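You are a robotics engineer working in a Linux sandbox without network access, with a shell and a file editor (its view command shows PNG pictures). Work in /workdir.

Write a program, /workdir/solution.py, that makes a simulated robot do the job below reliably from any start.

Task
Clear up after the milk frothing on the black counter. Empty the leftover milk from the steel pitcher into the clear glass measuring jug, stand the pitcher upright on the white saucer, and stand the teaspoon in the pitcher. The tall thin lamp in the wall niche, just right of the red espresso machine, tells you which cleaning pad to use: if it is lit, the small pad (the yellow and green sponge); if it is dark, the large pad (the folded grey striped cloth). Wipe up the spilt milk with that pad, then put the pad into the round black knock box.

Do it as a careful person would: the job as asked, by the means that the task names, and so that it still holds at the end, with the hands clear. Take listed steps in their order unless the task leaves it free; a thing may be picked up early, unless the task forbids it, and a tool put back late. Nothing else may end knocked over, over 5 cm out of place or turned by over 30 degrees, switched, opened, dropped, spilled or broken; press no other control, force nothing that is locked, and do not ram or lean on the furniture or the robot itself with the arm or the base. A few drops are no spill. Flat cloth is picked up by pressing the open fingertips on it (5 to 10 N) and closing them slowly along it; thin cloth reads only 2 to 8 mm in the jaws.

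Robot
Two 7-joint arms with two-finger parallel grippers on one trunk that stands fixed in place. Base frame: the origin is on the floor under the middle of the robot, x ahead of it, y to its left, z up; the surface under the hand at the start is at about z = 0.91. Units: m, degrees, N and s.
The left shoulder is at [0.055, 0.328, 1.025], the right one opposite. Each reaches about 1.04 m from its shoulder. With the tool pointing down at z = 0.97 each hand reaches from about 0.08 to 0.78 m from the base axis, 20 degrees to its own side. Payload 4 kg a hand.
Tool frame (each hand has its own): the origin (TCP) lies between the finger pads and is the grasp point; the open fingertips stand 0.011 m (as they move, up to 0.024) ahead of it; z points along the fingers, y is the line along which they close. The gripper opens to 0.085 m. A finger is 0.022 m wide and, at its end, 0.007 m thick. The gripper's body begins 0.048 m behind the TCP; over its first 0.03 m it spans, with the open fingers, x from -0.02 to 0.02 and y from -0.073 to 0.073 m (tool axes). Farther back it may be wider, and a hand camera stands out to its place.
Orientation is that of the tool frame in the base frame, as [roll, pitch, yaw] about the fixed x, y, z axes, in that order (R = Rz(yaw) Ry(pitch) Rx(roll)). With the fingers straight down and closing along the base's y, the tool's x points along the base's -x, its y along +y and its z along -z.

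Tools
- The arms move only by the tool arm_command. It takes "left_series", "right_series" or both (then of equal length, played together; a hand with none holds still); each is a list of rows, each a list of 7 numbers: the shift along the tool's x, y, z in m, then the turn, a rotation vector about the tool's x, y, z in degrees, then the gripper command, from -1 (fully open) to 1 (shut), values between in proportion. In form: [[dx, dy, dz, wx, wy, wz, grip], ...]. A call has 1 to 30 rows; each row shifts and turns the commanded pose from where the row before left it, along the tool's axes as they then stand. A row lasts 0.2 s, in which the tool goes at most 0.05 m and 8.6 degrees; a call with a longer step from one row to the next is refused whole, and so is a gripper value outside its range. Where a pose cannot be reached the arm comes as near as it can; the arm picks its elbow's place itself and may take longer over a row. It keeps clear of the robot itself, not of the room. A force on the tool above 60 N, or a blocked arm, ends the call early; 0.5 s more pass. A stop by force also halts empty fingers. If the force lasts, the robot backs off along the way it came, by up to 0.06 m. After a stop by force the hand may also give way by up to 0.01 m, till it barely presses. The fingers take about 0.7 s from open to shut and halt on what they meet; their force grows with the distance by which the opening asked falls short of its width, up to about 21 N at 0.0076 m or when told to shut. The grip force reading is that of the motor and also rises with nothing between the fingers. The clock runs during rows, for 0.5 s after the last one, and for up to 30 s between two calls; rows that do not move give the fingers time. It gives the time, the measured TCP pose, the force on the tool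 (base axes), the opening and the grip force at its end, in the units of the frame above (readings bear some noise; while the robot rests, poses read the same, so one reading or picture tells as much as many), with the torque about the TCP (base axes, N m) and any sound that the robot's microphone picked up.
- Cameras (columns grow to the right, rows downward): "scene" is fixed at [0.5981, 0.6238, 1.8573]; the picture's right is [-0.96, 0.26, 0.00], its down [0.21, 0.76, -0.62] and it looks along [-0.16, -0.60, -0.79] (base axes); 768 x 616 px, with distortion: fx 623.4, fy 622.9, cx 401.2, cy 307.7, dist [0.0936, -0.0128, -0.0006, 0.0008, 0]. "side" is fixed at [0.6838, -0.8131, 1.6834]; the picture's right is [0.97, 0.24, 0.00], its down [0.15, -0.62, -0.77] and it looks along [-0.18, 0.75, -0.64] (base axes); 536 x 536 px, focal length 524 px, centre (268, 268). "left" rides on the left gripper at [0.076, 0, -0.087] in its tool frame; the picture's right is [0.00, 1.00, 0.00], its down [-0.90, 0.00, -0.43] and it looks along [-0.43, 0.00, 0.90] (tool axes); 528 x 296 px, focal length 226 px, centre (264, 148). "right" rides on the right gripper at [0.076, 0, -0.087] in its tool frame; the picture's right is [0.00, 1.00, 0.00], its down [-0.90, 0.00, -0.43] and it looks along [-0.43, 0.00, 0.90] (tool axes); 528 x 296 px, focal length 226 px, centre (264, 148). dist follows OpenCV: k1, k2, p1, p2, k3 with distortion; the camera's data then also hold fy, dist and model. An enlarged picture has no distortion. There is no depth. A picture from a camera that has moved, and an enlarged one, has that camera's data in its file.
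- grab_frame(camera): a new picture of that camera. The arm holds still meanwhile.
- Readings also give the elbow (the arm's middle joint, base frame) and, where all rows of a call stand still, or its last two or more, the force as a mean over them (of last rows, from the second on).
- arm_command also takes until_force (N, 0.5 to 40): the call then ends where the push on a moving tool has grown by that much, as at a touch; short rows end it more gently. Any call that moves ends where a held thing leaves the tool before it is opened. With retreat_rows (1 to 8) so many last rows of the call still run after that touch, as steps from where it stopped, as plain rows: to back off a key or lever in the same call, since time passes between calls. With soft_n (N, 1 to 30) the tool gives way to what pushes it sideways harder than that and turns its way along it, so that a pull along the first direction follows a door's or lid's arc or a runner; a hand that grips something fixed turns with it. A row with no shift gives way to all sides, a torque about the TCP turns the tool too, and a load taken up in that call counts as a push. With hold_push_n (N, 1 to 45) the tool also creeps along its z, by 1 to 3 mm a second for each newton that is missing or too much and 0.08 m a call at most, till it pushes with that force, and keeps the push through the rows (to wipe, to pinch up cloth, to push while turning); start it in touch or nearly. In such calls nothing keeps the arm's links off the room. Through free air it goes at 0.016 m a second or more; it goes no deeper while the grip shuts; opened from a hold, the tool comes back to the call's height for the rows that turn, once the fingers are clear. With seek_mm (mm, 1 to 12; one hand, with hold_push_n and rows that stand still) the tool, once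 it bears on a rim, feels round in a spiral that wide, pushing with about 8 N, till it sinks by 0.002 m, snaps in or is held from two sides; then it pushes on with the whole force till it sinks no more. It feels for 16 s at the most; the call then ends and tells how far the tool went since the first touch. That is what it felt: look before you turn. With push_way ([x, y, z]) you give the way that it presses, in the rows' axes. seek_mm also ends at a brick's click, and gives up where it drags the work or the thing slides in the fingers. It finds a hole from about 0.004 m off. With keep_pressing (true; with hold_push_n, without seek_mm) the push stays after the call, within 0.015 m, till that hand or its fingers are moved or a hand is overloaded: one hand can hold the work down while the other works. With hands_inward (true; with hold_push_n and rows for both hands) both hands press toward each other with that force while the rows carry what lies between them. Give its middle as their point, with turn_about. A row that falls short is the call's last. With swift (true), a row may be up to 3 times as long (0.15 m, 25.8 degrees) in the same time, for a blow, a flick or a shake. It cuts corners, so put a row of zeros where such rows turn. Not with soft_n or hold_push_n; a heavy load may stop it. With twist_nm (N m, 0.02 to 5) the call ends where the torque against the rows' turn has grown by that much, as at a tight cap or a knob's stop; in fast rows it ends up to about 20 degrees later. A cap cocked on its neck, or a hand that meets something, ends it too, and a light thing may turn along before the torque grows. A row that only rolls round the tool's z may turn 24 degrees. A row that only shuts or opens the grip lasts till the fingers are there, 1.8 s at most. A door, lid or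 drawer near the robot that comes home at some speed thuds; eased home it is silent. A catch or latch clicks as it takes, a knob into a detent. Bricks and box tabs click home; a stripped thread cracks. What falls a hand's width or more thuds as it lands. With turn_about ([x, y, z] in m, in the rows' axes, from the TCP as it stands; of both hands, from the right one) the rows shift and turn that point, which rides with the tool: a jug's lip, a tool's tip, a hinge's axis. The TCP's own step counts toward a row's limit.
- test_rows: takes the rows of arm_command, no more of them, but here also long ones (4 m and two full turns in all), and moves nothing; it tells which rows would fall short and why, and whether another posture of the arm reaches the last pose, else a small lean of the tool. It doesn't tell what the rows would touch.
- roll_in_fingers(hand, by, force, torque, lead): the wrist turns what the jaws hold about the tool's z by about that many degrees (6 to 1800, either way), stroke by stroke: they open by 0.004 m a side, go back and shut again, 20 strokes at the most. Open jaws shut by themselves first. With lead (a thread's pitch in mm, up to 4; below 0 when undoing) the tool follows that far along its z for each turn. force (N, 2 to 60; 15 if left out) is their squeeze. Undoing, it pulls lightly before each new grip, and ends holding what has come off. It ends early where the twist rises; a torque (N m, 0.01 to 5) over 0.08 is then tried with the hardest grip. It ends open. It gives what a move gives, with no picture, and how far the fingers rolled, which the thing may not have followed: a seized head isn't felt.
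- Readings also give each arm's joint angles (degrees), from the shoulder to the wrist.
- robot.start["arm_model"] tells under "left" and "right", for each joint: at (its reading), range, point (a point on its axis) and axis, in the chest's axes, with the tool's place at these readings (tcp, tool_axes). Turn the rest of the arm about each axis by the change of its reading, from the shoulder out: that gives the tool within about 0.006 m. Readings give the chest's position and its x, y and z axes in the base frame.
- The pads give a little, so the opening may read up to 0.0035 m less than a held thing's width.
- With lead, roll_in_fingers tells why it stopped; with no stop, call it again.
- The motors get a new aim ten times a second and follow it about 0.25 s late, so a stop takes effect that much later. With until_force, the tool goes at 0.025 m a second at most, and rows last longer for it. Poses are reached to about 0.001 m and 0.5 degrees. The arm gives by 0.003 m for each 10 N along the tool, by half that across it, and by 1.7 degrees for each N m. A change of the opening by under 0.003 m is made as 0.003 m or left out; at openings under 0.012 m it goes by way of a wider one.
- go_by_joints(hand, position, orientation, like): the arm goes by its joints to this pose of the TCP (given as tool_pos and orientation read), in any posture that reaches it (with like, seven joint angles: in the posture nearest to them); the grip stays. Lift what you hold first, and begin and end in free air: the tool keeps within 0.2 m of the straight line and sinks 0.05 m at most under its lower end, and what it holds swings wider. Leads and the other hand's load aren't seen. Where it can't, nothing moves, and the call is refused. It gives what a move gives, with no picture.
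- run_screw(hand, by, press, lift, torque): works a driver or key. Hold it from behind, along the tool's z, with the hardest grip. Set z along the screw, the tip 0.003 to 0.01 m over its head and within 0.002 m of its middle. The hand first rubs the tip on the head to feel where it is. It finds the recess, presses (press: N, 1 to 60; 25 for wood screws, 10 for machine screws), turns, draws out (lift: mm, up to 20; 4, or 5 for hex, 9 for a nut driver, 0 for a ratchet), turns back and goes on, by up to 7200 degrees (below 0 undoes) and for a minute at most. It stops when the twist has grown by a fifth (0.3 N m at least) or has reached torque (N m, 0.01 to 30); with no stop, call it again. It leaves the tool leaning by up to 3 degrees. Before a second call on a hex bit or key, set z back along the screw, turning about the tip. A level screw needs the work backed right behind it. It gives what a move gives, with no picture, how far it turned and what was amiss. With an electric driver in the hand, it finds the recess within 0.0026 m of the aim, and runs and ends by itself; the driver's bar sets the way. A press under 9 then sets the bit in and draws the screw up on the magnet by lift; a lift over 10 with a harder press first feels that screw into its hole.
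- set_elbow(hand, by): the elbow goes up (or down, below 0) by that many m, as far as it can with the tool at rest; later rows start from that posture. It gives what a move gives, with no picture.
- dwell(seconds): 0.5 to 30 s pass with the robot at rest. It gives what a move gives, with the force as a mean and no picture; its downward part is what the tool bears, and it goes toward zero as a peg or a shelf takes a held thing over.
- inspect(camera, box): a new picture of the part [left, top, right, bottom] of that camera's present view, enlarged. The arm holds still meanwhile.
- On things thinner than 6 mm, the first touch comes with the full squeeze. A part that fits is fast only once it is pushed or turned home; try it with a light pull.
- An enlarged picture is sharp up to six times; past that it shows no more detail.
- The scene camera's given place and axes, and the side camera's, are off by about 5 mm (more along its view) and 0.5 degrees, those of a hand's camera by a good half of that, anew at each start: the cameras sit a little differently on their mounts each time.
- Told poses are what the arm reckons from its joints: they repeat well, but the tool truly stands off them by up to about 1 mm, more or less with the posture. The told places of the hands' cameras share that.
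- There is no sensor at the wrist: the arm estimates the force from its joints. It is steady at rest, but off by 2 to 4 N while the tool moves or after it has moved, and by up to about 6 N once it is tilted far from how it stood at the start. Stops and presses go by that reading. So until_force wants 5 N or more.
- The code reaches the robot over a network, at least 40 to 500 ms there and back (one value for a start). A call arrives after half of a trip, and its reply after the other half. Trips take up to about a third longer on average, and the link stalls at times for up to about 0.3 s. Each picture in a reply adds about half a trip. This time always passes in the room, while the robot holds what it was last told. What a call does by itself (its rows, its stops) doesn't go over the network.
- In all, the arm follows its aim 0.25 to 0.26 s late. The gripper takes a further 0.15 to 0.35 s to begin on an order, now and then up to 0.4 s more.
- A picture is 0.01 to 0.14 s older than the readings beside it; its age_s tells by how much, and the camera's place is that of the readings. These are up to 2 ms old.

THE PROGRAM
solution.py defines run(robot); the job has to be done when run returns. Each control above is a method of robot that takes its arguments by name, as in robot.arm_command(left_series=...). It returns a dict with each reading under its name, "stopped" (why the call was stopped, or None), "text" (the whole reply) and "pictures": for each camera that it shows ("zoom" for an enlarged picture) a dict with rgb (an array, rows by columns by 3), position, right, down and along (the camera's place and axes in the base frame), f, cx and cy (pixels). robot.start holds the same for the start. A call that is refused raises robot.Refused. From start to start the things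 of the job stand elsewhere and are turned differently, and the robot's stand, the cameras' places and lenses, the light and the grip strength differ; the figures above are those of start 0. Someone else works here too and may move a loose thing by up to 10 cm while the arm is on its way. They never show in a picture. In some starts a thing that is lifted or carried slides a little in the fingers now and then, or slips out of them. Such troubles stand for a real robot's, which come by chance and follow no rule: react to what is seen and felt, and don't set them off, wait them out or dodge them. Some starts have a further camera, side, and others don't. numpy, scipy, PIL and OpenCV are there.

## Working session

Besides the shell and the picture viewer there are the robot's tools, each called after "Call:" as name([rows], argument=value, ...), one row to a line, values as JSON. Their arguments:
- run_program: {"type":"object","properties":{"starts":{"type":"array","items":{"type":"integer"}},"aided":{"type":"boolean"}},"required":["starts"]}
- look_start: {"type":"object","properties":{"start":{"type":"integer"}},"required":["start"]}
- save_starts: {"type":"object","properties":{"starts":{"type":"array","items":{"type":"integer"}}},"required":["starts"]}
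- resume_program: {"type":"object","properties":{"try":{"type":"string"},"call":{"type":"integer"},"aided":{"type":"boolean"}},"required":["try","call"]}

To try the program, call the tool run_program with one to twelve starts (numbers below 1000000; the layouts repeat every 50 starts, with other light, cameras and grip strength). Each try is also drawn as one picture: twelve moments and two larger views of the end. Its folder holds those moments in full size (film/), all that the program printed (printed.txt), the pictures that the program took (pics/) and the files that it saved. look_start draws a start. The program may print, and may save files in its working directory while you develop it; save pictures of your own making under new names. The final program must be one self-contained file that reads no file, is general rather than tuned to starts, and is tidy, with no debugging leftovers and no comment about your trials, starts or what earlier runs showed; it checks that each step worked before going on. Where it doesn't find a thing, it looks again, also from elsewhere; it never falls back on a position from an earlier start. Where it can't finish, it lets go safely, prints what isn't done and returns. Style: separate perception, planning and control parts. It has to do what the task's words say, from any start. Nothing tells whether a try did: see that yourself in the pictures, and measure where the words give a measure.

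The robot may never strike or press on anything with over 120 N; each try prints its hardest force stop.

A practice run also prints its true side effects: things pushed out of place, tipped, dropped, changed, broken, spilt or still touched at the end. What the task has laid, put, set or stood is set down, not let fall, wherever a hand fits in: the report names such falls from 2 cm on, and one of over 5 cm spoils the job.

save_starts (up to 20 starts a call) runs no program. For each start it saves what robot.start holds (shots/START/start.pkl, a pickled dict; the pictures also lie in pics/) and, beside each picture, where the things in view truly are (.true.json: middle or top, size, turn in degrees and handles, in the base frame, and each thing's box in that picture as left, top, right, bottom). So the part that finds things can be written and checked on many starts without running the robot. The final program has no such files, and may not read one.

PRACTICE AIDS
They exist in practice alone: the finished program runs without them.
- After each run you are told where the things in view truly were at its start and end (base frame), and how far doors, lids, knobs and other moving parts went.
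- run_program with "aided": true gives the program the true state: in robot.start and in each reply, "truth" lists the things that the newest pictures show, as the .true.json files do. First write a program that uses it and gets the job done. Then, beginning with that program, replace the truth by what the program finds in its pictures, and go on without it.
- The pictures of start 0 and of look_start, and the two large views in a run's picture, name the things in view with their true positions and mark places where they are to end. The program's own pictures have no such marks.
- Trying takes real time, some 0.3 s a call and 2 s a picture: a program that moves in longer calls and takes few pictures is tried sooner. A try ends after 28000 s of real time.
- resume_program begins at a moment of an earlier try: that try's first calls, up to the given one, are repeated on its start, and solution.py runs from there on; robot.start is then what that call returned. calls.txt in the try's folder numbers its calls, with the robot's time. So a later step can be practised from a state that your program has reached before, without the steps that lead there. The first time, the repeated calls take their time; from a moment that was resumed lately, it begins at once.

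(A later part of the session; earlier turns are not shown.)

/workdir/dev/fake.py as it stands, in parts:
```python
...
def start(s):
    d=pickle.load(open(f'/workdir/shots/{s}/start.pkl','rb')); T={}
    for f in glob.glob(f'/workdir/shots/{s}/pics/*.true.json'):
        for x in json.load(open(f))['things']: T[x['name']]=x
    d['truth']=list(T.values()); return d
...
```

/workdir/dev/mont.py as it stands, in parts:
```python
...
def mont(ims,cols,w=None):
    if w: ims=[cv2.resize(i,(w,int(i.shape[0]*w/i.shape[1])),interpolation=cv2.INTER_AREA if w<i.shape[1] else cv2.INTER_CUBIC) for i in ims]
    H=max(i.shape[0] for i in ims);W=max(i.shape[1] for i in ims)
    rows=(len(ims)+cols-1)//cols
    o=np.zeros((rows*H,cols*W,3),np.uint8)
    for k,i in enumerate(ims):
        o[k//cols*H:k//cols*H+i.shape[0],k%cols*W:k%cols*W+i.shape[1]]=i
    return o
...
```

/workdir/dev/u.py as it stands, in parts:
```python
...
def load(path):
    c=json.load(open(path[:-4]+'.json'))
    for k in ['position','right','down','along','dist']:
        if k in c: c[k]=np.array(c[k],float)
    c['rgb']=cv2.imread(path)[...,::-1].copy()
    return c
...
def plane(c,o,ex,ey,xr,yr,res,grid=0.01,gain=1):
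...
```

```bash
cd /workdir; cat dev/e1.py dev/e2.py dev/e3.py dev/fake.py dev/u.py dev/mont.py; cat shots/0/pics/000_scene.true.json | head -120; cat shots/0/pics/000_scene.json
```

```text
def run(robot):
    b=X(robot); h='right'; b.cams=robot.start['pictures']; cam='side'
    t=truth(robot.start,'milk pitcher'); P=shift(*t['centre'][:2],TOP)@turn('z',t['yaw'])@shift(.0175)
    J=np.array(truth(robot.start,'measuring jug')['centre']); S=np.array(truth(robot.start,'saucer')['centre'])
    jt=truth(robot.start,'measuring jug'); J[:2]+=unit(jt['yaw'])*.0215
    G=tool_pose((0,0,.058),90,20)
    if (P@G)[0,2]<0: G=tool_pose((0,0,.058),-90,20)
    G=G@shift(0,0,-.004)
    side=np.sign(G[1,2])
    hd=heading_of(J-b.k[h].shoulder)-90*side
    def pour(th):
        lip=np.array([.038,0,.095])
        z=1.022+np.interp(th,[0,45,90,125],[.115,.08,.055,.05])
        return shift(*(J[:2]-.012*unit(hd)),z)@turn('z',hd)@turn('y',th)@shift(*-lip)@G
    pre=P@G@shift(0,0,-.07)
    way=[shift(0,0,.15)@pre,pre,P@G,shift(0,0,.15)@P@G]+[pour(t) for t in range(0,130,10)]
    b.park('left'); b.park('right'); b.start_path(h,way)
    b.go(h,way[1:2]); robot.grab_frame(camera=h); b.go(h,way[2:3],.02); robot.grab_frame(camera=h)
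    b.dwell(h); b.grip(h,1); b.go(h,way[3:4],.02); b.dwell(h); r=robot.grab_frame(camera=h); print(truth(r,'milk pitcher'), b.pose(h)@np.linalg.inv(G)@shift(-.0175,0,.0485))
    b.go(h,[pour(0)],.02,4); b.dwell(h)
    th=0
    for t in [40,60,70,80,90,100,110,120]:
        b.go(h,[pour(x) for x in np.linspace(th,t,5)[1:]],.02,3); th=t
        r=b.zoom(cam,J+[0,0,.09],.13); print(t,truth(r,'milk pitcher'))
        robot.grab_frame(camera=h)
        b.dwell(h,1)
    b.go(h,[pour(x) for x in range(120,-1,-10)],.03,6); b.dwell(h)
    D=shift(S[0],S[1],.925)@turn('z',heading_of(S-b.k[h].shoulder)-90*side)@G
    b.go(h,[shift(0,0,.12)@D,shift(0,0,.015)@D],.03)
    b.go(h,[shift(0,0,-.015)@D],.003,until_force=6); print(b.last['text']); b.dwell(h)
    b.grip(h,-1); b.go(h,[b.pose(h)@shift(0,0,-.08)],.02)
    r=b.zoom(cam,S+[0,0,.05],.1); print(truth(r,'milk pitcher'))
    b.zoom(cam,J,.1)
def run(robot):
    b=X(robot); h='left'; a=b.arms[h]
    b.park('left'); b.park('right')
    t=b.T['sponge']; C=np.array(t['corners']); hd=heading_of(C[1]-C[0]); c=np.array(t['centre']); spill=np.array([.501,.115,TOP])
    opts=[]
    for d in (hd,hd+180):
        G=tool_pose((*(c[:2]-.035*unit(d)),.934),d,30)
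        opts.append(Option([shift(0,0,.15)@G@shift(0,0,-.03),shift(0,0,.03)@G@shift(0,0,-.03),G,shift(0,0,.05)@G],detail=d))
    o=b.plan(h,opts); G=o.path[2]
    a.move(o.path[1:3],GENTLE); b.show(h); a.set_opening(0); b.show(h,'shut')
    a.move(o.path[3:],GENTLE); b.show(h); print(truth(robot.grab_frame(camera=h),'sponge'))
    b.zoom('side',c+[0,0,.05],.1)
    W=shift(*(spill[:2]-c[:2]+.015*unit(o.detail)))@G
    a.move([shift(0,0,.05)@W,shift(0,0,.012)@W],GENTLE); b.show(h)
    print(a.feel(shift(0,0,-.01)@W)); b.show(h,'touch')
    T=a.pose
    a.slide([shift(.04,0)@T,shift(-.04,0)@T,T],6); b.show(h,'slid'); print(b.link.readings['text'][-400:]); print(truth(b.link.readings,'sponge'))
    b.zoom('side',spill,.1)
    a.move([shift(0,0,.2)@a.pose]); b.zoom('scene',spill,.1); b.zoom('side',spill,.1)
    r=robot.grab_frame(camera=h); print(truth(r,'sponge'))
def run(robot):
    resumed(robot,0)
    b=X(robot); h='left'; a=b.arms[h]
    t=b.T['knock box']; B=np.array(t['centre'][:2]); opts=[]
    grasp=tool_pose((-.035,0,.008),0,30)
    for d in (t['yaw'],t['yaw']+180):
      for side in (1,-1):
       for g in (-30,-15,15,30):
        S=shift(*(B+side*.032*unit(d)),1.03)@turn('z',d)@turn('x',g)@turn('y',90)
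        opts.append(Option([S@shift(-.07)@grasp,S@grasp],.01*abs(g),detail=(d,side,g)))
    o=b.plan(h,opts,['knock box'],.03)
    r=b.zoom('side',[*B,1.05],.12); print(truth(r,'sponge')); robot.grab_frame(camera=h)
    print(a.feel(o.path[1],6,(.01,2))); b.show(h)
    r=b.zoom('side',[*B,1.05],.12); print(truth(r,'sponge'))
    a.set_opening(.07); b.show(h); a.move([o.path[0]],GENTLE); b.show(h)
    r=b.zoom('scene',[*B,1.0],.12); print(truth(r,'sponge')); robot.grab_frame(camera=h)
"""kinematic dry run: python3 dev/fake.py START"""
import sys,pickle,json,runpy,numpy as np,glob
from scipy.spatial.transform import Rotation
def start(s):
    d=pickle.load(open(f'/workdir/shots/{s}/start.pkl','rb')); T={}
    for f in glob.glob(f'/workdir/shots/{s}/pics/*.true.json'):
        for x in json.load(open(f))['things']: T[x['name']]=x
    d['truth']=list(T.values()); return d
class Fake:
    class Refused(Exception): pass
    def __init__(s,n,M):
        s.start=start(n); s.M=M; s.k={h:M['Kinematics'](s.start,h) for h in('left','right')}
        s.q={h:s.k[h].rest.copy() for h in s.k}; s.d=dict(s.start)
    def out(s):
        d=dict(s.d)
        for h in s.k:
            T=s.k[h].forward(s.q[h])[0]; d[h+'_tool_pos']=T[:3,3].round(4).tolist(); d[h+'_orientation']=Rotation.from_matrix(T[:3,:3]).as_euler('xyz',degrees=True).tolist(); d[h+'_joint angles']=np.degrees(s.q[h]).round(1).tolist()
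        return d
    def arm_command(s,**kw):
        for h in s.k:
            T=s.k[h].forward(s.q[h])[0]
            for r in kw.get(h+'_series',[]):
                assert np.linalg.norm(r[:3])<=.05 and np.linalg.norm(r[3:6])<=8.6,r
                D=np.eye(4); D[:3,3]=r[:3]; D[:3,:3]=Rotation.from_rotvec(r[3:6],degrees=True).as_matrix(); T=T@D
                q=s.k[h].reach(s.q[h],T); assert q is not None and s.k[h].margin(q)>-3,('reach',np.degrees(s.q[h]))
                s.q[h]=q
        return s.out()
    def go_by_joints(s,hand,like,**kw): s.q[hand]=np.radians(like); return s.out()
    def __getattr__(s,n): return lambda **kw: s.out()
if __name__=='__main__':
    M=runpy.run_path('/workdir/solution.py'); M['run'](Fake(int(sys.argv[1]),M))
import json,cv2,numpy as np,sys,pickle
sys.path.insert(0,'/workdir/dev')
from mont import mont
def load(path):
    c=json.load(open(path[:-4]+'.json'))
    for k in ['position','right','down','along','dist']:
        if k in c: c[k]=np.array(c[k],float)
    c['rgb']=cv2.imread(path)[...,::-1].copy()
    return c
def proj(c,P):
    d=np.array(P)-c['position']; x,y,z=d@c['right'],d@c['down'],d@c['along']
    x=x/z;y=y/z
    if 'dist' in c:
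        k1,k2,p1,p2,k3=c['dist']; r2=x*x+y*y; k=1+k1*r2+k2*r2*r2+k3*r2**3
        x,y=x*k+2*p1*x*y+p2*(r2+2*x*x),y*k+p1*(r2+2*y*y)+2*p2*x*y
    return c['cx']+c['f']*x,c['cy']+c.get('fy',c['f'])*y,z
def plane(c,o,ex,ey,xr,yr,res,grid=0.01,gain=1):
    xs=np.arange(xr[0],xr[1],res); ys=np.arange(yr[1],yr[0],-res)
    X,Y=np.meshgrid(xs,ys)
    P=np.array(o)+X[...,None]*np.array(ex)+Y[...,None]*np.array(ey)
    u,v,z=proj(c,P)
    im=cv2.remap(c['rgb'],(u-.5).astype('f4'),(v-.5).astype('f4'),cv2.INTER_CUBIC)[...,::-1].copy()
    im=np.clip(255*(im/255.)**(1/gain),0,255).astype('u1')
    if grid:
        ov=im.copy()
        for g in np.arange(np.ceil(xr[0]/grid),xr[1]/grid):
            x=int(round((g*grid-xr[0])/res)); cv2.line(ov,(x,0),(x,9999),(255,255,0),1); cv2.putText(im,'%d'%round(g*grid*1000),(x+2,12),0,.4,(0,255,255),1)
        for g in np.arange(np.ceil(yr[0]/grid),yr[1]/grid):
            y=int(round((yr[1]-g*grid)/res)); cv2.line(ov,(0,y),(9999,y),(255,255,0),1); cv2.putText(im,'%d'%round(g*grid*1000),(2,y-2),0,.4,(0,255,255),1)
        im=cv2.addWeighted(im,.7,ov,.3,0)
    return im
import sys,cv2,numpy as np
def mont(ims,cols,w=None):
    if w: ims=[cv2.resize(i,(w,int(i.shape[0]*w/i.shape[1])),interpolation=cv2.INTER_AREA if w<i.shape[1] else cv2.INTER_CUBIC) for i in ims]
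    H=max(i.shape[0] for i in ims);W=max(i.shape[1] for i in ims)
    rows=(len(ims)+cols-1)//cols
    o=np.zeros((rows*H,cols*W,3),np.uint8)
    for k,i in enumerate(ims):
        o[k//cols*H:k//cols*H+i.shape[0],k%cols*W:k%cols*W+i.shape[1]]=i
    return o
if __name__=='__main__':
    out,cols,w=sys.argv[1],int(sys.argv[2]),int(sys.argv[3])
    ims=[]
    for f in sys.argv[4:]:
        i=cv2.imread(f)
        cv2.putText(i,f[-26:],(3,14),0,.45,(0,255,255),1)
        ims.append(i)
    cv2.imwrite(out,mont(ims,cols,w))
{"time_s": 0.0, "things": [{"name": "milk pitcher", "centre": [0.562, -0.339, 0.958], "size": [0.118, 0.083, 0.097], "yaw": 111.0, "tilt": 0, "foot_top_z": [0.91, 1.007], "box": [274, 188, 320, 252]}, {"name": "measuring jug", "centre": [0.663, -0.036, 0.966], "size": [0.154, 0.111, 0.112], "yaw": -159.0, "tilt": 0, "foot_top_z": [0.91, 1.022], "box": [219, 292, 304, 375]}, {"name": "saucer", "centre": [0.719, -0.305, 0.919], "size": [0.12, 0.12, 0.018], "yaw": 79.0, "tilt": 0, "foot_top_z": [0.91, 0.928], "box": [189, 233, 251, 278]}, {"name": "teaspoon", "centre": [0.394, -0.049, 0.917], "size": [0.14, 0.029, 0.014], "yaw": -13.0, "tilt": 0, "foot_top_z": [0.91, 0.924], "handles": [[0.375, -0.045, 0.917]], "box": [374, 314, 448, 327]}, {"name": "sponge", "centre": [0.404, 0.218, 0.926], "corners": [[0.446, 0.185, 0.913], [0.419, 0.27, 0.913], [0.362, 0.251, 0.913], [0.389, 0.166, 0.939]], "top_z": 0.942, "box": [420, 412, 485, 484]}, {"name": "knock box", "centre": [0.739, 0.255, 0.97], "size": [0.14, 0.15, 0.12], "yaw": 113.0, "tilt": 0, "foot_top_z": [0.91, 1.03], "box": [171, 453, 290, 581]}, {"name": "bar cloth", "centre": [0.479, 0.481, 0.913], "corners": [[0.535, 0.437, 0.913], [0.509, 0.544, 0.915], [0.427, 0.525, 0.911], [0.454, 0.417, 0.925]], "top_z":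 0.925, "own_corners": [[0.427, 0.525, 0.911], [0.425, 0.519, 0.913], [0.426, 0.518, 0.914], [0.429, 0.522, 0.917]], "lies_open": 0.28, "box": [411, 586, 486, 625]}]}{"position": [0.5981, 0.6238, 1.8573], "right": [-0.965, 0.2621, 0.0], "down": [0.2062, 0.7594, -0.6171], "along": [-0.1617, -0.5955, -0.7869], "f": 623.4, "cx": 401.2, "cy": 307.7, "fy": 622.9, "dist": [0.0936, -0.0128, -0.0006, 0.0008, 0], "model": "radial", "age_s": 0.087}
```

View /workdir/start0/pics/000_scene.png

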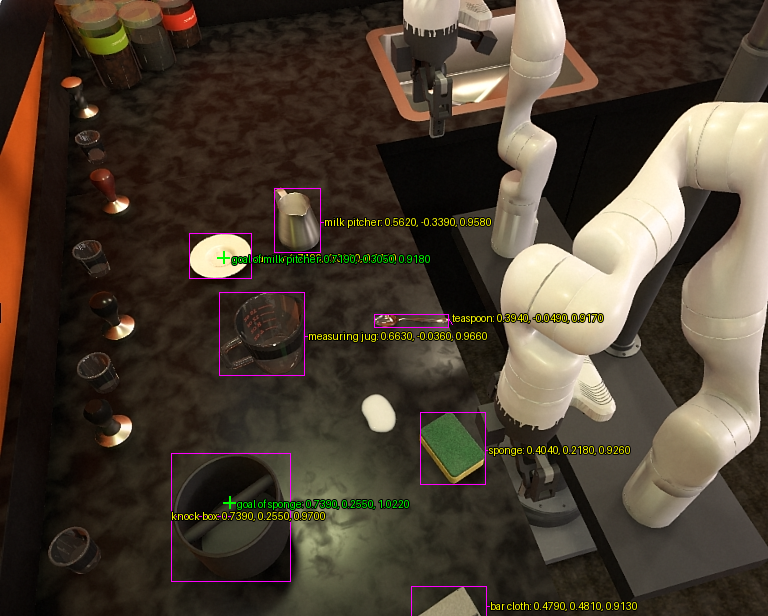

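View /workdir/start0/pics/000_side.png

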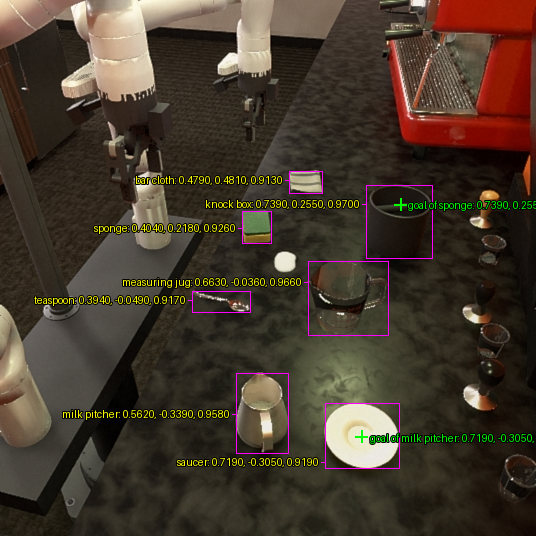

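```bash
cd /workdir; ls runs; for d in runs/*; do echo $d $(ls $d/pics 2>/dev/null | grep -c png); done; python3 - <<'E'
import pickle,numpy as np
for s in range(40):
    d=pickle.load(open(f'/workdir/shots/{s}/start.pkl','rb'))
    print(s,d['left_tool_pos'],np.round(d['left_joint angles']).astype(int).tolist(),d['right_tool_pos'],np.round(d['right_joint angles']).astype(int).tolist(), d['pictures']['left']['rgb'].shape[:2], round(d['pictures']['left']['f']), d['pictures']['scene']['rgb'].shape[:2], round(d['pictures']['scene']['f']))
E
```

```text
003_start0
004_start0
005_start4
006_start4
007_start4
008_start0
009_start0
010_start4
011_start4
012_start0
013_start0
014_start0
runs/003_start0 8
runs/004_start0 18
runs/005_start4 14
runs/006_start4 4
runs/007_start4 4
runs/008_start0 7
runs/009_start0 4
runs/010_start4 4
runs/011_start4 25
runs/012_start0 10
runs/013_start0 4
runs/014_start0 5
0 [0.3741, 0.3353, 1.1295] [-110, -22, -76, 90, -21, 95, -148] [0.3325, -0.1757, 1.273] [26, 4, -4, 60, 0, 116, 150] (296, 528) 226 (616, 768) 623
1 [0.3455, 0.1485, 1.2736] [25, 8, -10, 55, 2, 117, 146] [0.334, -0.1737, 1.2734] [26, 5, -4, 59, 0, 116, 150] (296, 528) 226 (616, 768) 495
2 [0.4988, 0.3354, 1.129] [29, 20, 47, 72, -15, 94, -166] [0.3156, -0.2051, 1.272] [36, 0, 10, 64, 0, 116, 154] (296, 528) 226 (616, 768) 653
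3 [0.3739, 0.3362, 1.1294] [104, -28, 70, 93, 26, 96, 147] [0.2928, -0.2369, 1.2731] [98, -13, 54, 70, 12, 117, 141] (296, 528) 226 (616, 768) 538
4 [0.3499, 0.1383, 1.273] [26, 10, -10, 54, 2, 117, 145] [0.3378, -0.1667, 1.273] [27, 6, -4, 58, 0, 116, 149] (296, 528) 226 (616, 768) 712
5 [0.3537, 0.127, 1.2738] [22, 12, -19, 51, 4, 117, 142] [0.3306, -0.1799, 1.2729] [26, 4, -4, 60, 0, 116, 151] (296, 528) 226 (616, 768) 626
6 [0.3737, 0.3353, 1.1295] [118, -43, 59, 93, 38, 108, 127] [0.3323, -0.1758, 1.273] [23, 4, -7, 60, 1, 116, 150] (296, 528) 226 (616, 768) 509
7 [0.3739, 0.3352, 1.1292] [-108, -18, -80, 90, -18, 93, -153] [0.2953, -0.2339, 1.2732] [99, -12, 56, 69, 12, 117, 141] (296, 528) 226 (616, 768) 520
8 [0.3741, 0.3358, 1.1292] [99, -22, 73, 93, 21, 93, 154] [0.2705, -0.2616, 1.2731] [71, -13, 36, 72, 8, 118, 148] (296, 528) 226 (616, 768) 525
9 [0.3734, 0.3351, 1.1286] [118, -43, 59, 93, 38, 108, 127] [0.3108, -0.2116, 1.2732] [105, -8, 68, 66, 8, 116, 146] (296, 528) 226 (616, 768) 668
10 [0.3733, 0.335, 1.1294] [118, -43, 59, 93, 38, 108, 127] [0.2986, -0.2285, 1.2729] [90, -9, 54, 69, 8, 116, 146] (296, 528) 226 (616, 768) 838
11 [0.3738, 0.335, 1.1295] [-71, 24, -101, 90, 24, 94, 151] [0.2992, -0.2281, 1.2727] [86, -8, 51, 68, 7, 116, 148] (296, 528) 226 (616, 768) 655
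12 [0.3739, 0.3351, 1.1288] [-62, 37, -112, 90, 35, 103, 134] [0.3175, -0.2016, 1.2731] [26, 1, 0, 64, 0, 116, 154] (296, 528) 226 (616, 768) 598
13 [0.3328, 0.1749, 1.2732] [27, 4, -3, 60, 0, 116, 150] [0.3486, -0.1419, 1.2733] [28, 9, -6, 54, 1, 117, 146] (296, 528) 226 (616, 768) 838
14 [0.3466, 0.1454, 1.2736] [16, 9, -22, 54, 4, 117, 144] [0.3318, -0.1771, 1.2728] [28, 4, -2, 60, 0, 116, 151] (296, 528) 226 (616, 768) 663
15 [0.3735, 0.3357, 1.1293] [-106, -13, -85, 90, -13, 91, -159] [0.2925, -0.2369, 1.2731] [88, -10, 50, 70, 9, 117, 146] (296, 528) 226 (616, 768) 600
16 [0.3734, 0.3353, 1.1294] [118, -43, 59, 93, 38, 108, 127] [0.302, -0.224, 1.2733] [101, -10, 60, 68, 10, 117, 143] (296, 528) 226 (616, 768) 515
17 [0.3744, 0.3349, 1.1293] [103, -26, 71, 93, 24, 95, 149] [0.2952, -0.2327, 1.2731] [99, -12, 56, 69, 11, 117, 142] (296, 528) 226 (616, 768) 568
18 [0.3741, 0.3355, 1.1297] [112, -37, 64, 93, 33, 103, 135] [0.2956, -0.2327, 1.2733] [101, -13, 57, 69, 12, 118, 140] (296, 528) 226 (616, 768) 579
19 [0.374, 0.3354, 1.1293] [-108, -19, -79, 90, -18, 94, -152] [0.2936, -0.2344, 1.2732] [77, -8, 44, 69, 6, 116, 149] (296, 528) 226 (616, 768) 594
20 [0.3734, 0.3354, 1.1293] [-71, 24, -101, 90, 24, 94, 151] [0.2966, -0.2317, 1.273] [101, -12, 57, 69, 12, 117, 141] (296, 528) 226 (616, 768) 677
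21 [0.4994, 0.3349, 1.1298] [36, 23, 59, 72, -20, 96, -161] [0.3175, -0.2024, 1.2728] [26, 1, 0, 64, 0, 116, 154] (296, 528) 226 (616, 768) 561
22 [0.3736, 0.3355, 1.1295] [118, -43, 59, 93, 38, 108, 127] [0.3096, -0.2144, 1.2732] [105, -8, 66, 67, 9, 116, 145] (296, 528) 226 (616, 768) 475
23 [0.3481, 0.1424, 1.2729] [24, 9, -12, 54, 2, 117, 145] [0.3238, -0.1907, 1.2731] [24, 2, -4, 62, 0, 116, 152] (296, 528) 226 (616, 768) 503
24 [0.3736, 0.3357, 1.1297] [118, -43, 59, 93, 38, 108, 127] [0.322, -0.1946, 1.2729] [27, 2, 0, 62, 0, 116, 153] (296, 528) 226 (616, 768) 574
25 [0.3448, 0.1505, 1.273] [26, 8, -8, 56, 1, 117, 147] [0.3382, -0.1658, 1.2726] [27, 6, -4, 58, 0, 116, 149] (296, 528) 226 (616, 768) 507
26 [0.4989, 0.3352, 1.1291] [29, 20, 47, 72, -15, 94, -165] [0.3164, -0.2038, 1.2727] [36, 0, 10, 64, 0, 116, 154] (296, 528) 226 (616, 768) 589
27 [0.3546, 0.126, 1.273] [28, 11, -9, 52, 2, 117, 144] [0.3242, -0.1913, 1.2732] [27, 2, -1, 62, 0, 116, 152] (296, 528) 226 (616, 768) 584
28 [0.3502, 0.1381, 1.2729] [25, 10, -11, 54, 2, 117, 145] [0.3554, -0.1229, 1.2722] [26, 12, -14, 51, 3, 118, 142] (296, 528) 226 (616, 768) 689
29 [0.3215, 0.1942, 1.273] [28, 2, 1, 63, 0, 116, 153] [0.3564, -0.1204, 1.2727] [28, 12, -11, 51, 2, 118, 143] (296, 528) 226 (616, 768) 634
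30 [0.3742, 0.3358, 1.1297] [109, -33, 67, 93, 30, 100, 140] [0.3001, -0.2271, 1.2729] [88, -8, 53, 68, 7, 116, 148] (296, 528) 226 (616, 768) 560
31 [0.4989, 0.3351, 1.1301] [34, 22, 55, 72, -18, 95, -162] [0.3208, -0.196, 1.273] [27, 1, 0, 63, 0, 116, 153] (296, 528) 226 (616, 768) 469
32 [0.3263, 0.1873, 1.2728] [24, 3, -4, 61, 0, 116, 152] [0.3736, -0.3354, 1.1293] [81, -7, 74, 93, 7, 89, 173] (296, 528) 226 (616, 768) 519
33 [0.36, 0.1087, 1.2717] [36, 13, -1, 50, 0, 118, 144] [0.3209, -0.196, 1.2729] [27, 2, 0, 63, 0, 116, 153] (296, 528) 226 (616, 768) 728
34 [0.3589, 0.1124, 1.272] [35, 12, -1, 50, 0, 118, 144] [0.3344, -0.1723, 1.273] [26, 5, -4, 59, 0, 116, 150] (296, 528) 226 (616, 768) 513
35 [0.3595, 0.1099, 1.2718] [36, 13, 0, 50, 0, 118, 144] [0.3389, -0.1642, 1.2727] [27, 6, -4, 58, 0, 116, 149] (296, 528) 226 (616, 768) 600
36 [0.3732, 0.3345, 1.129] [-107, -14, -84, 90, -14, 92, -158] [0.3121, -0.2107, 1.2734] [34, -1, 9, 65, 0, 116, 155] (296, 528) 226 (616, 768) 490
37 [0.3402, 0.1615, 1.2729] [29, 6, -2, 58, 0, 116, 149] [0.3461, -0.1472, 1.2728] [29, 8, -4, 55, 1, 117, 147] (296, 528) 226 (616, 768) 673
38 [0.374, 0.3351, 1.1291] [-107, -15, -83, 90, -15, 92, -156] [0.3058, -0.2198, 1.2733] [68, -4, 40, 67, 3, 116, 153] (296, 528) 226 (616, 768) 572
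39 [0.354, 0.1275, 1.2728] [26, 11, -12, 52, 3, 117, 143] [0.3507, -0.1354, 1.2731] [31, 10, -4, 53, 1, 117, 146] (296, 528) 226 (616, 768) 653
```

```bash
cd /workdir; python3 dev/mont.py dev/m.png 4 480 $(for s in 0 1 2 3 5 8 13 21; do echo shots/$s/pics/000_left.png shots/$s/pics/000_right.png; done)
```

```text
(no output)
```

View /workdir/dev/m.png

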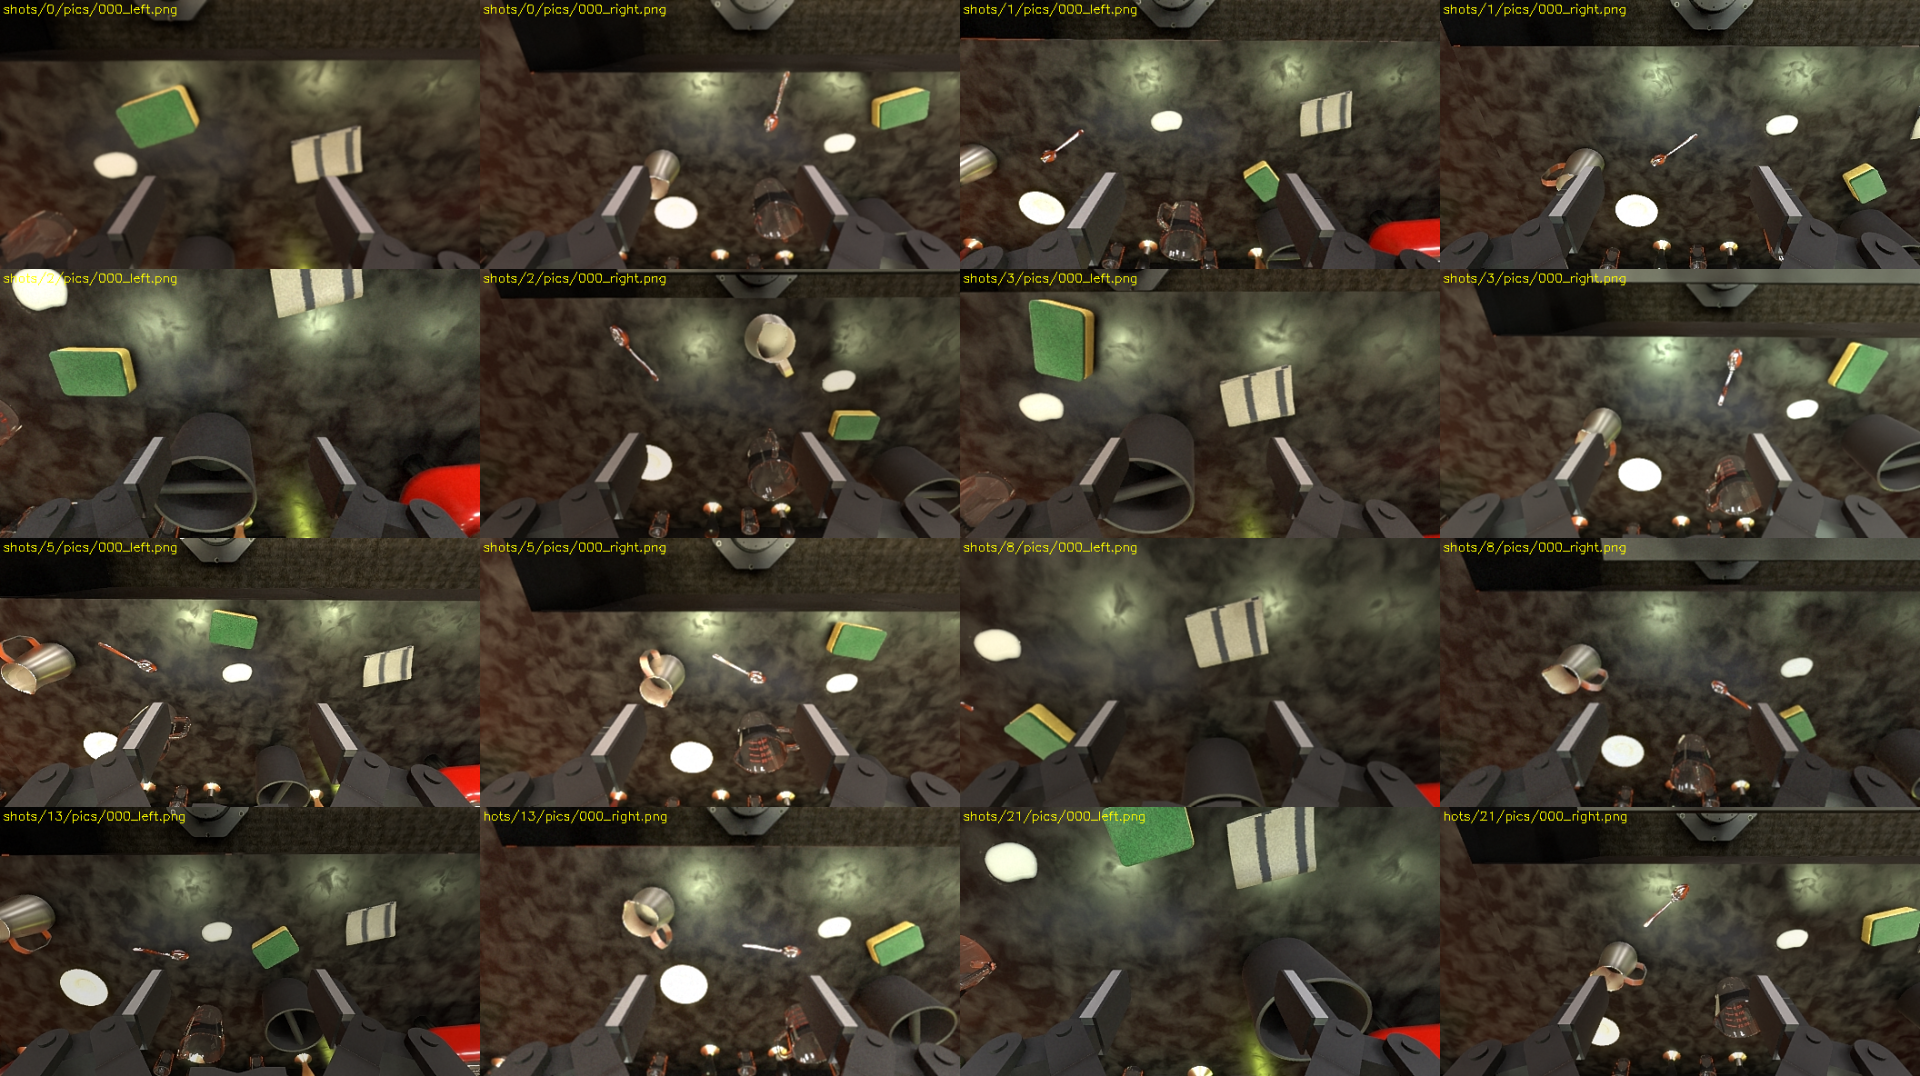

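```bash
cd /workdir; ls runs/004_start0/pics/*.png runs/005_start4/pics/*.png runs/003_start0/pics/*.png; python3 dev/mont.py dev/m.png 4 480 $(ls runs/003_start0/pics/*.png | tail -4) $(ls runs/005_start4/pics/*.png | tail -10)
```

```text
runs/003_start0/pics/000_left.png
runs/003_start0/pics/000_right.png
runs/003_start0/pics/000_scene.png
runs/003_start0/pics/000_side.png
runs/003_start0/pics/002_left.png
runs/003_start0/pics/004_left.png
runs/003_start0/pics/005_zoom.png
runs/003_start0/pics/008_right.png
runs/004_start0/pics/000_left.png
runs/004_start0/pics/000_right.png
runs/004_start0/pics/000_scene.png
runs/004_start0/pics/000_side.png
runs/004_start0/pics/001_zoom.png
runs/004_start0/pics/002_zoom.png
runs/004_start0/pics/003_zoom.png
runs/004_start0/pics/004_zoom.png
runs/004_start0/pics/005_zoom.png
runs/004_start0/pics/006_zoom.png
runs/004_start0/pics/007_zoom.png
runs/004_start0/pics/008_zoom.png
runs/004_start0/pics/009_zoom.png
runs/004_start0/pics/010_zoom.png
runs/004_start0/pics/011_zoom.png
runs/004_start0/pics/012_zoom.png
runs/004_start0/pics/013_zoom.png
runs/004_start0/pics/014_zoom.png
runs/005_start4/pics/000_left.png
runs/005_start4/pics/000_right.png
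runs/005_start4/pics/000_scene.png
runs/005_start4/pics/000_side.png
runs/005_start4/pics/002_right.png
runs/005_start4/pics/003_zoom.png
runs/005_start4/pics/007_right.png
runs/005_start4/pics/008_zoom.png
runs/005_start4/pics/011_right.png
runs/005_start4/pics/012_zoom.png
runs/005_start4/pics/015_left.png
runs/005_start4/pics/016_zoom.png
runs/005_start4/pics/018_left.png
runs/005_start4/pics/019_zoom.png
```

View /workdir/dev/m.png

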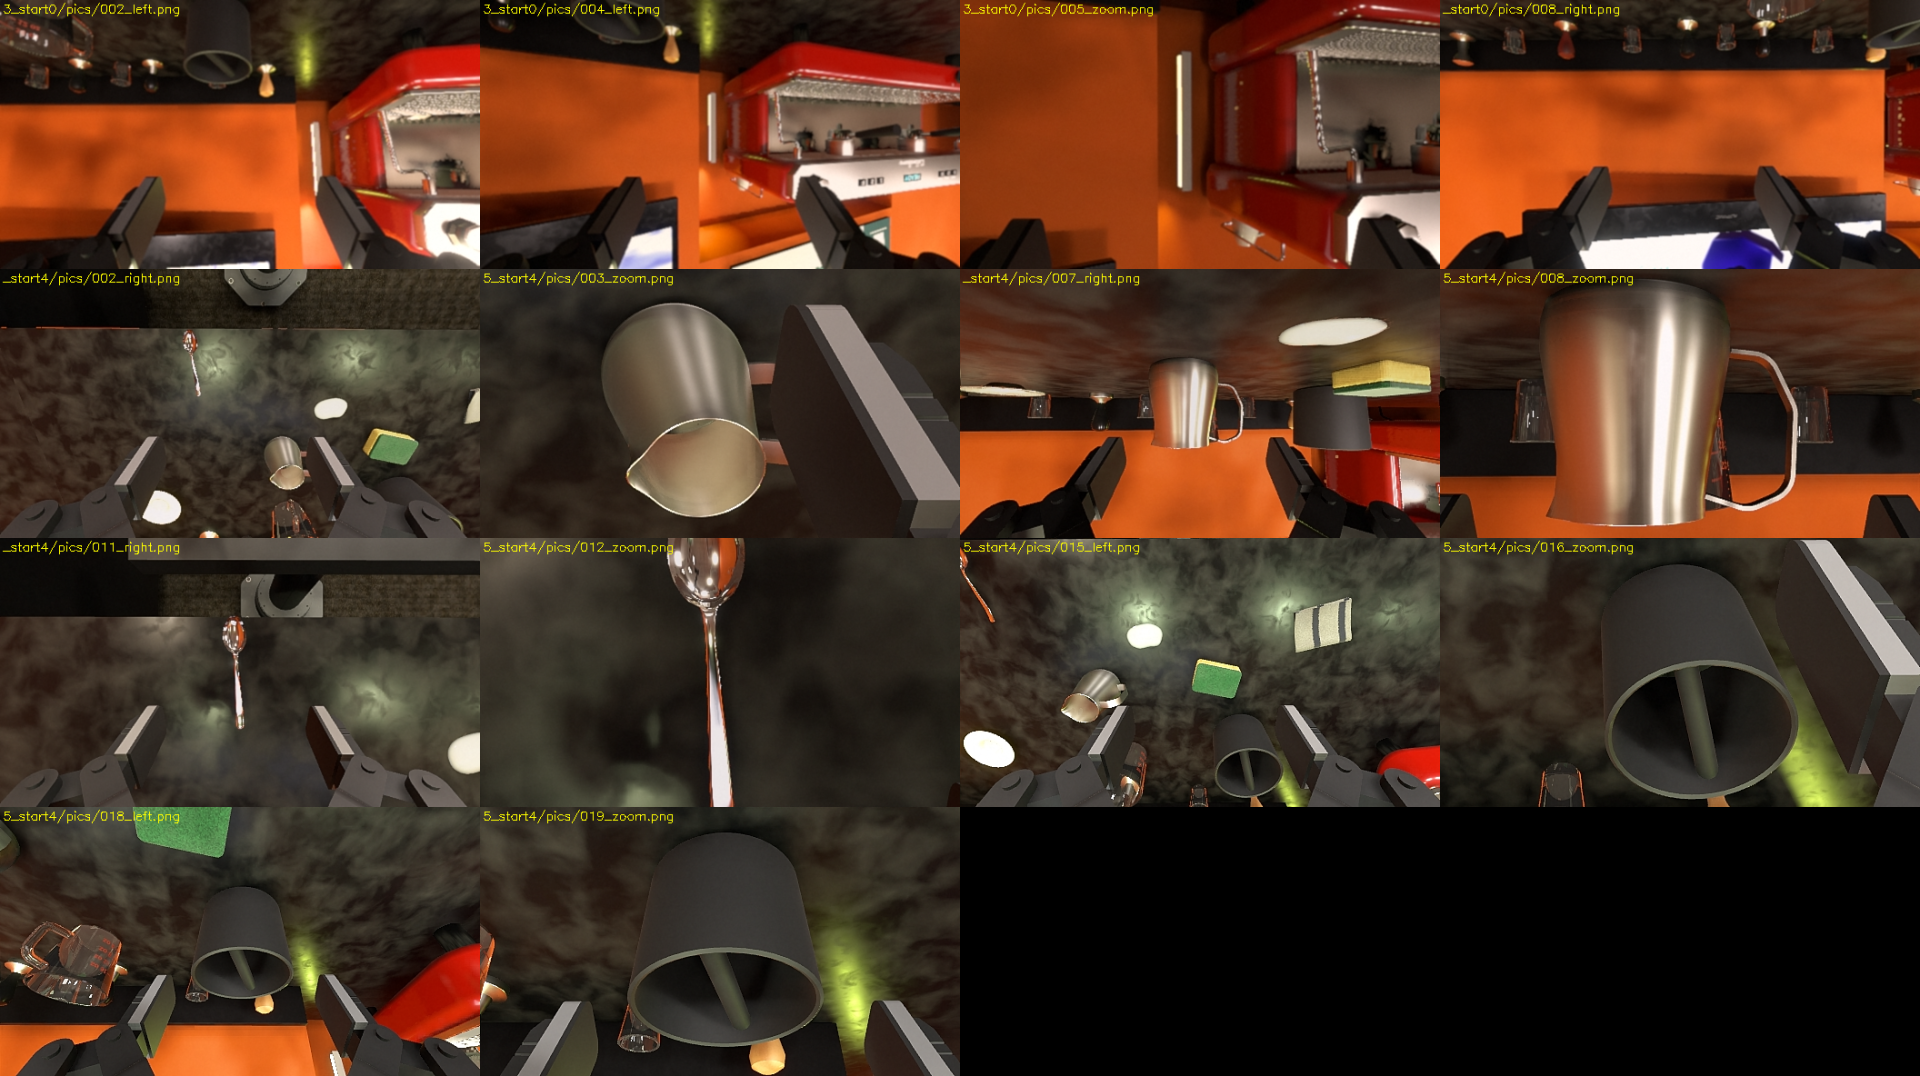

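```bash
cd /workdir; cat > /tmp/t1.py <<'E'
import sys; sys.path.insert(0,'dev')
from u import *
ims=[]
for s in (5,13):
  for n in ('scene','side','left','right'):
    c=load(f'shots/{s}/pics/000_{n}.png')
    im=plane(c,(0,0,.91),(0,-1,0),(1,0,0),(-.6,.6),(.2,.9),.0025,grid=0,gain=1)
    g=np.log(im.astype('f4').mean(2)+10)
    h=cv2.GaussianBlur(g,(0,0),1.2)-cv2.GaussianBlur(g,(0,0),5)
    ims+= [im,cv2.cvtColor(np.clip(128+h*900,0,255).astype('u1'),cv2.COLOR_GRAY2BGR)]
cv2.imwrite('dev/m.png',mont(ims,4))
E
python3 /tmp/t1.py
```

```text
(no output)
```

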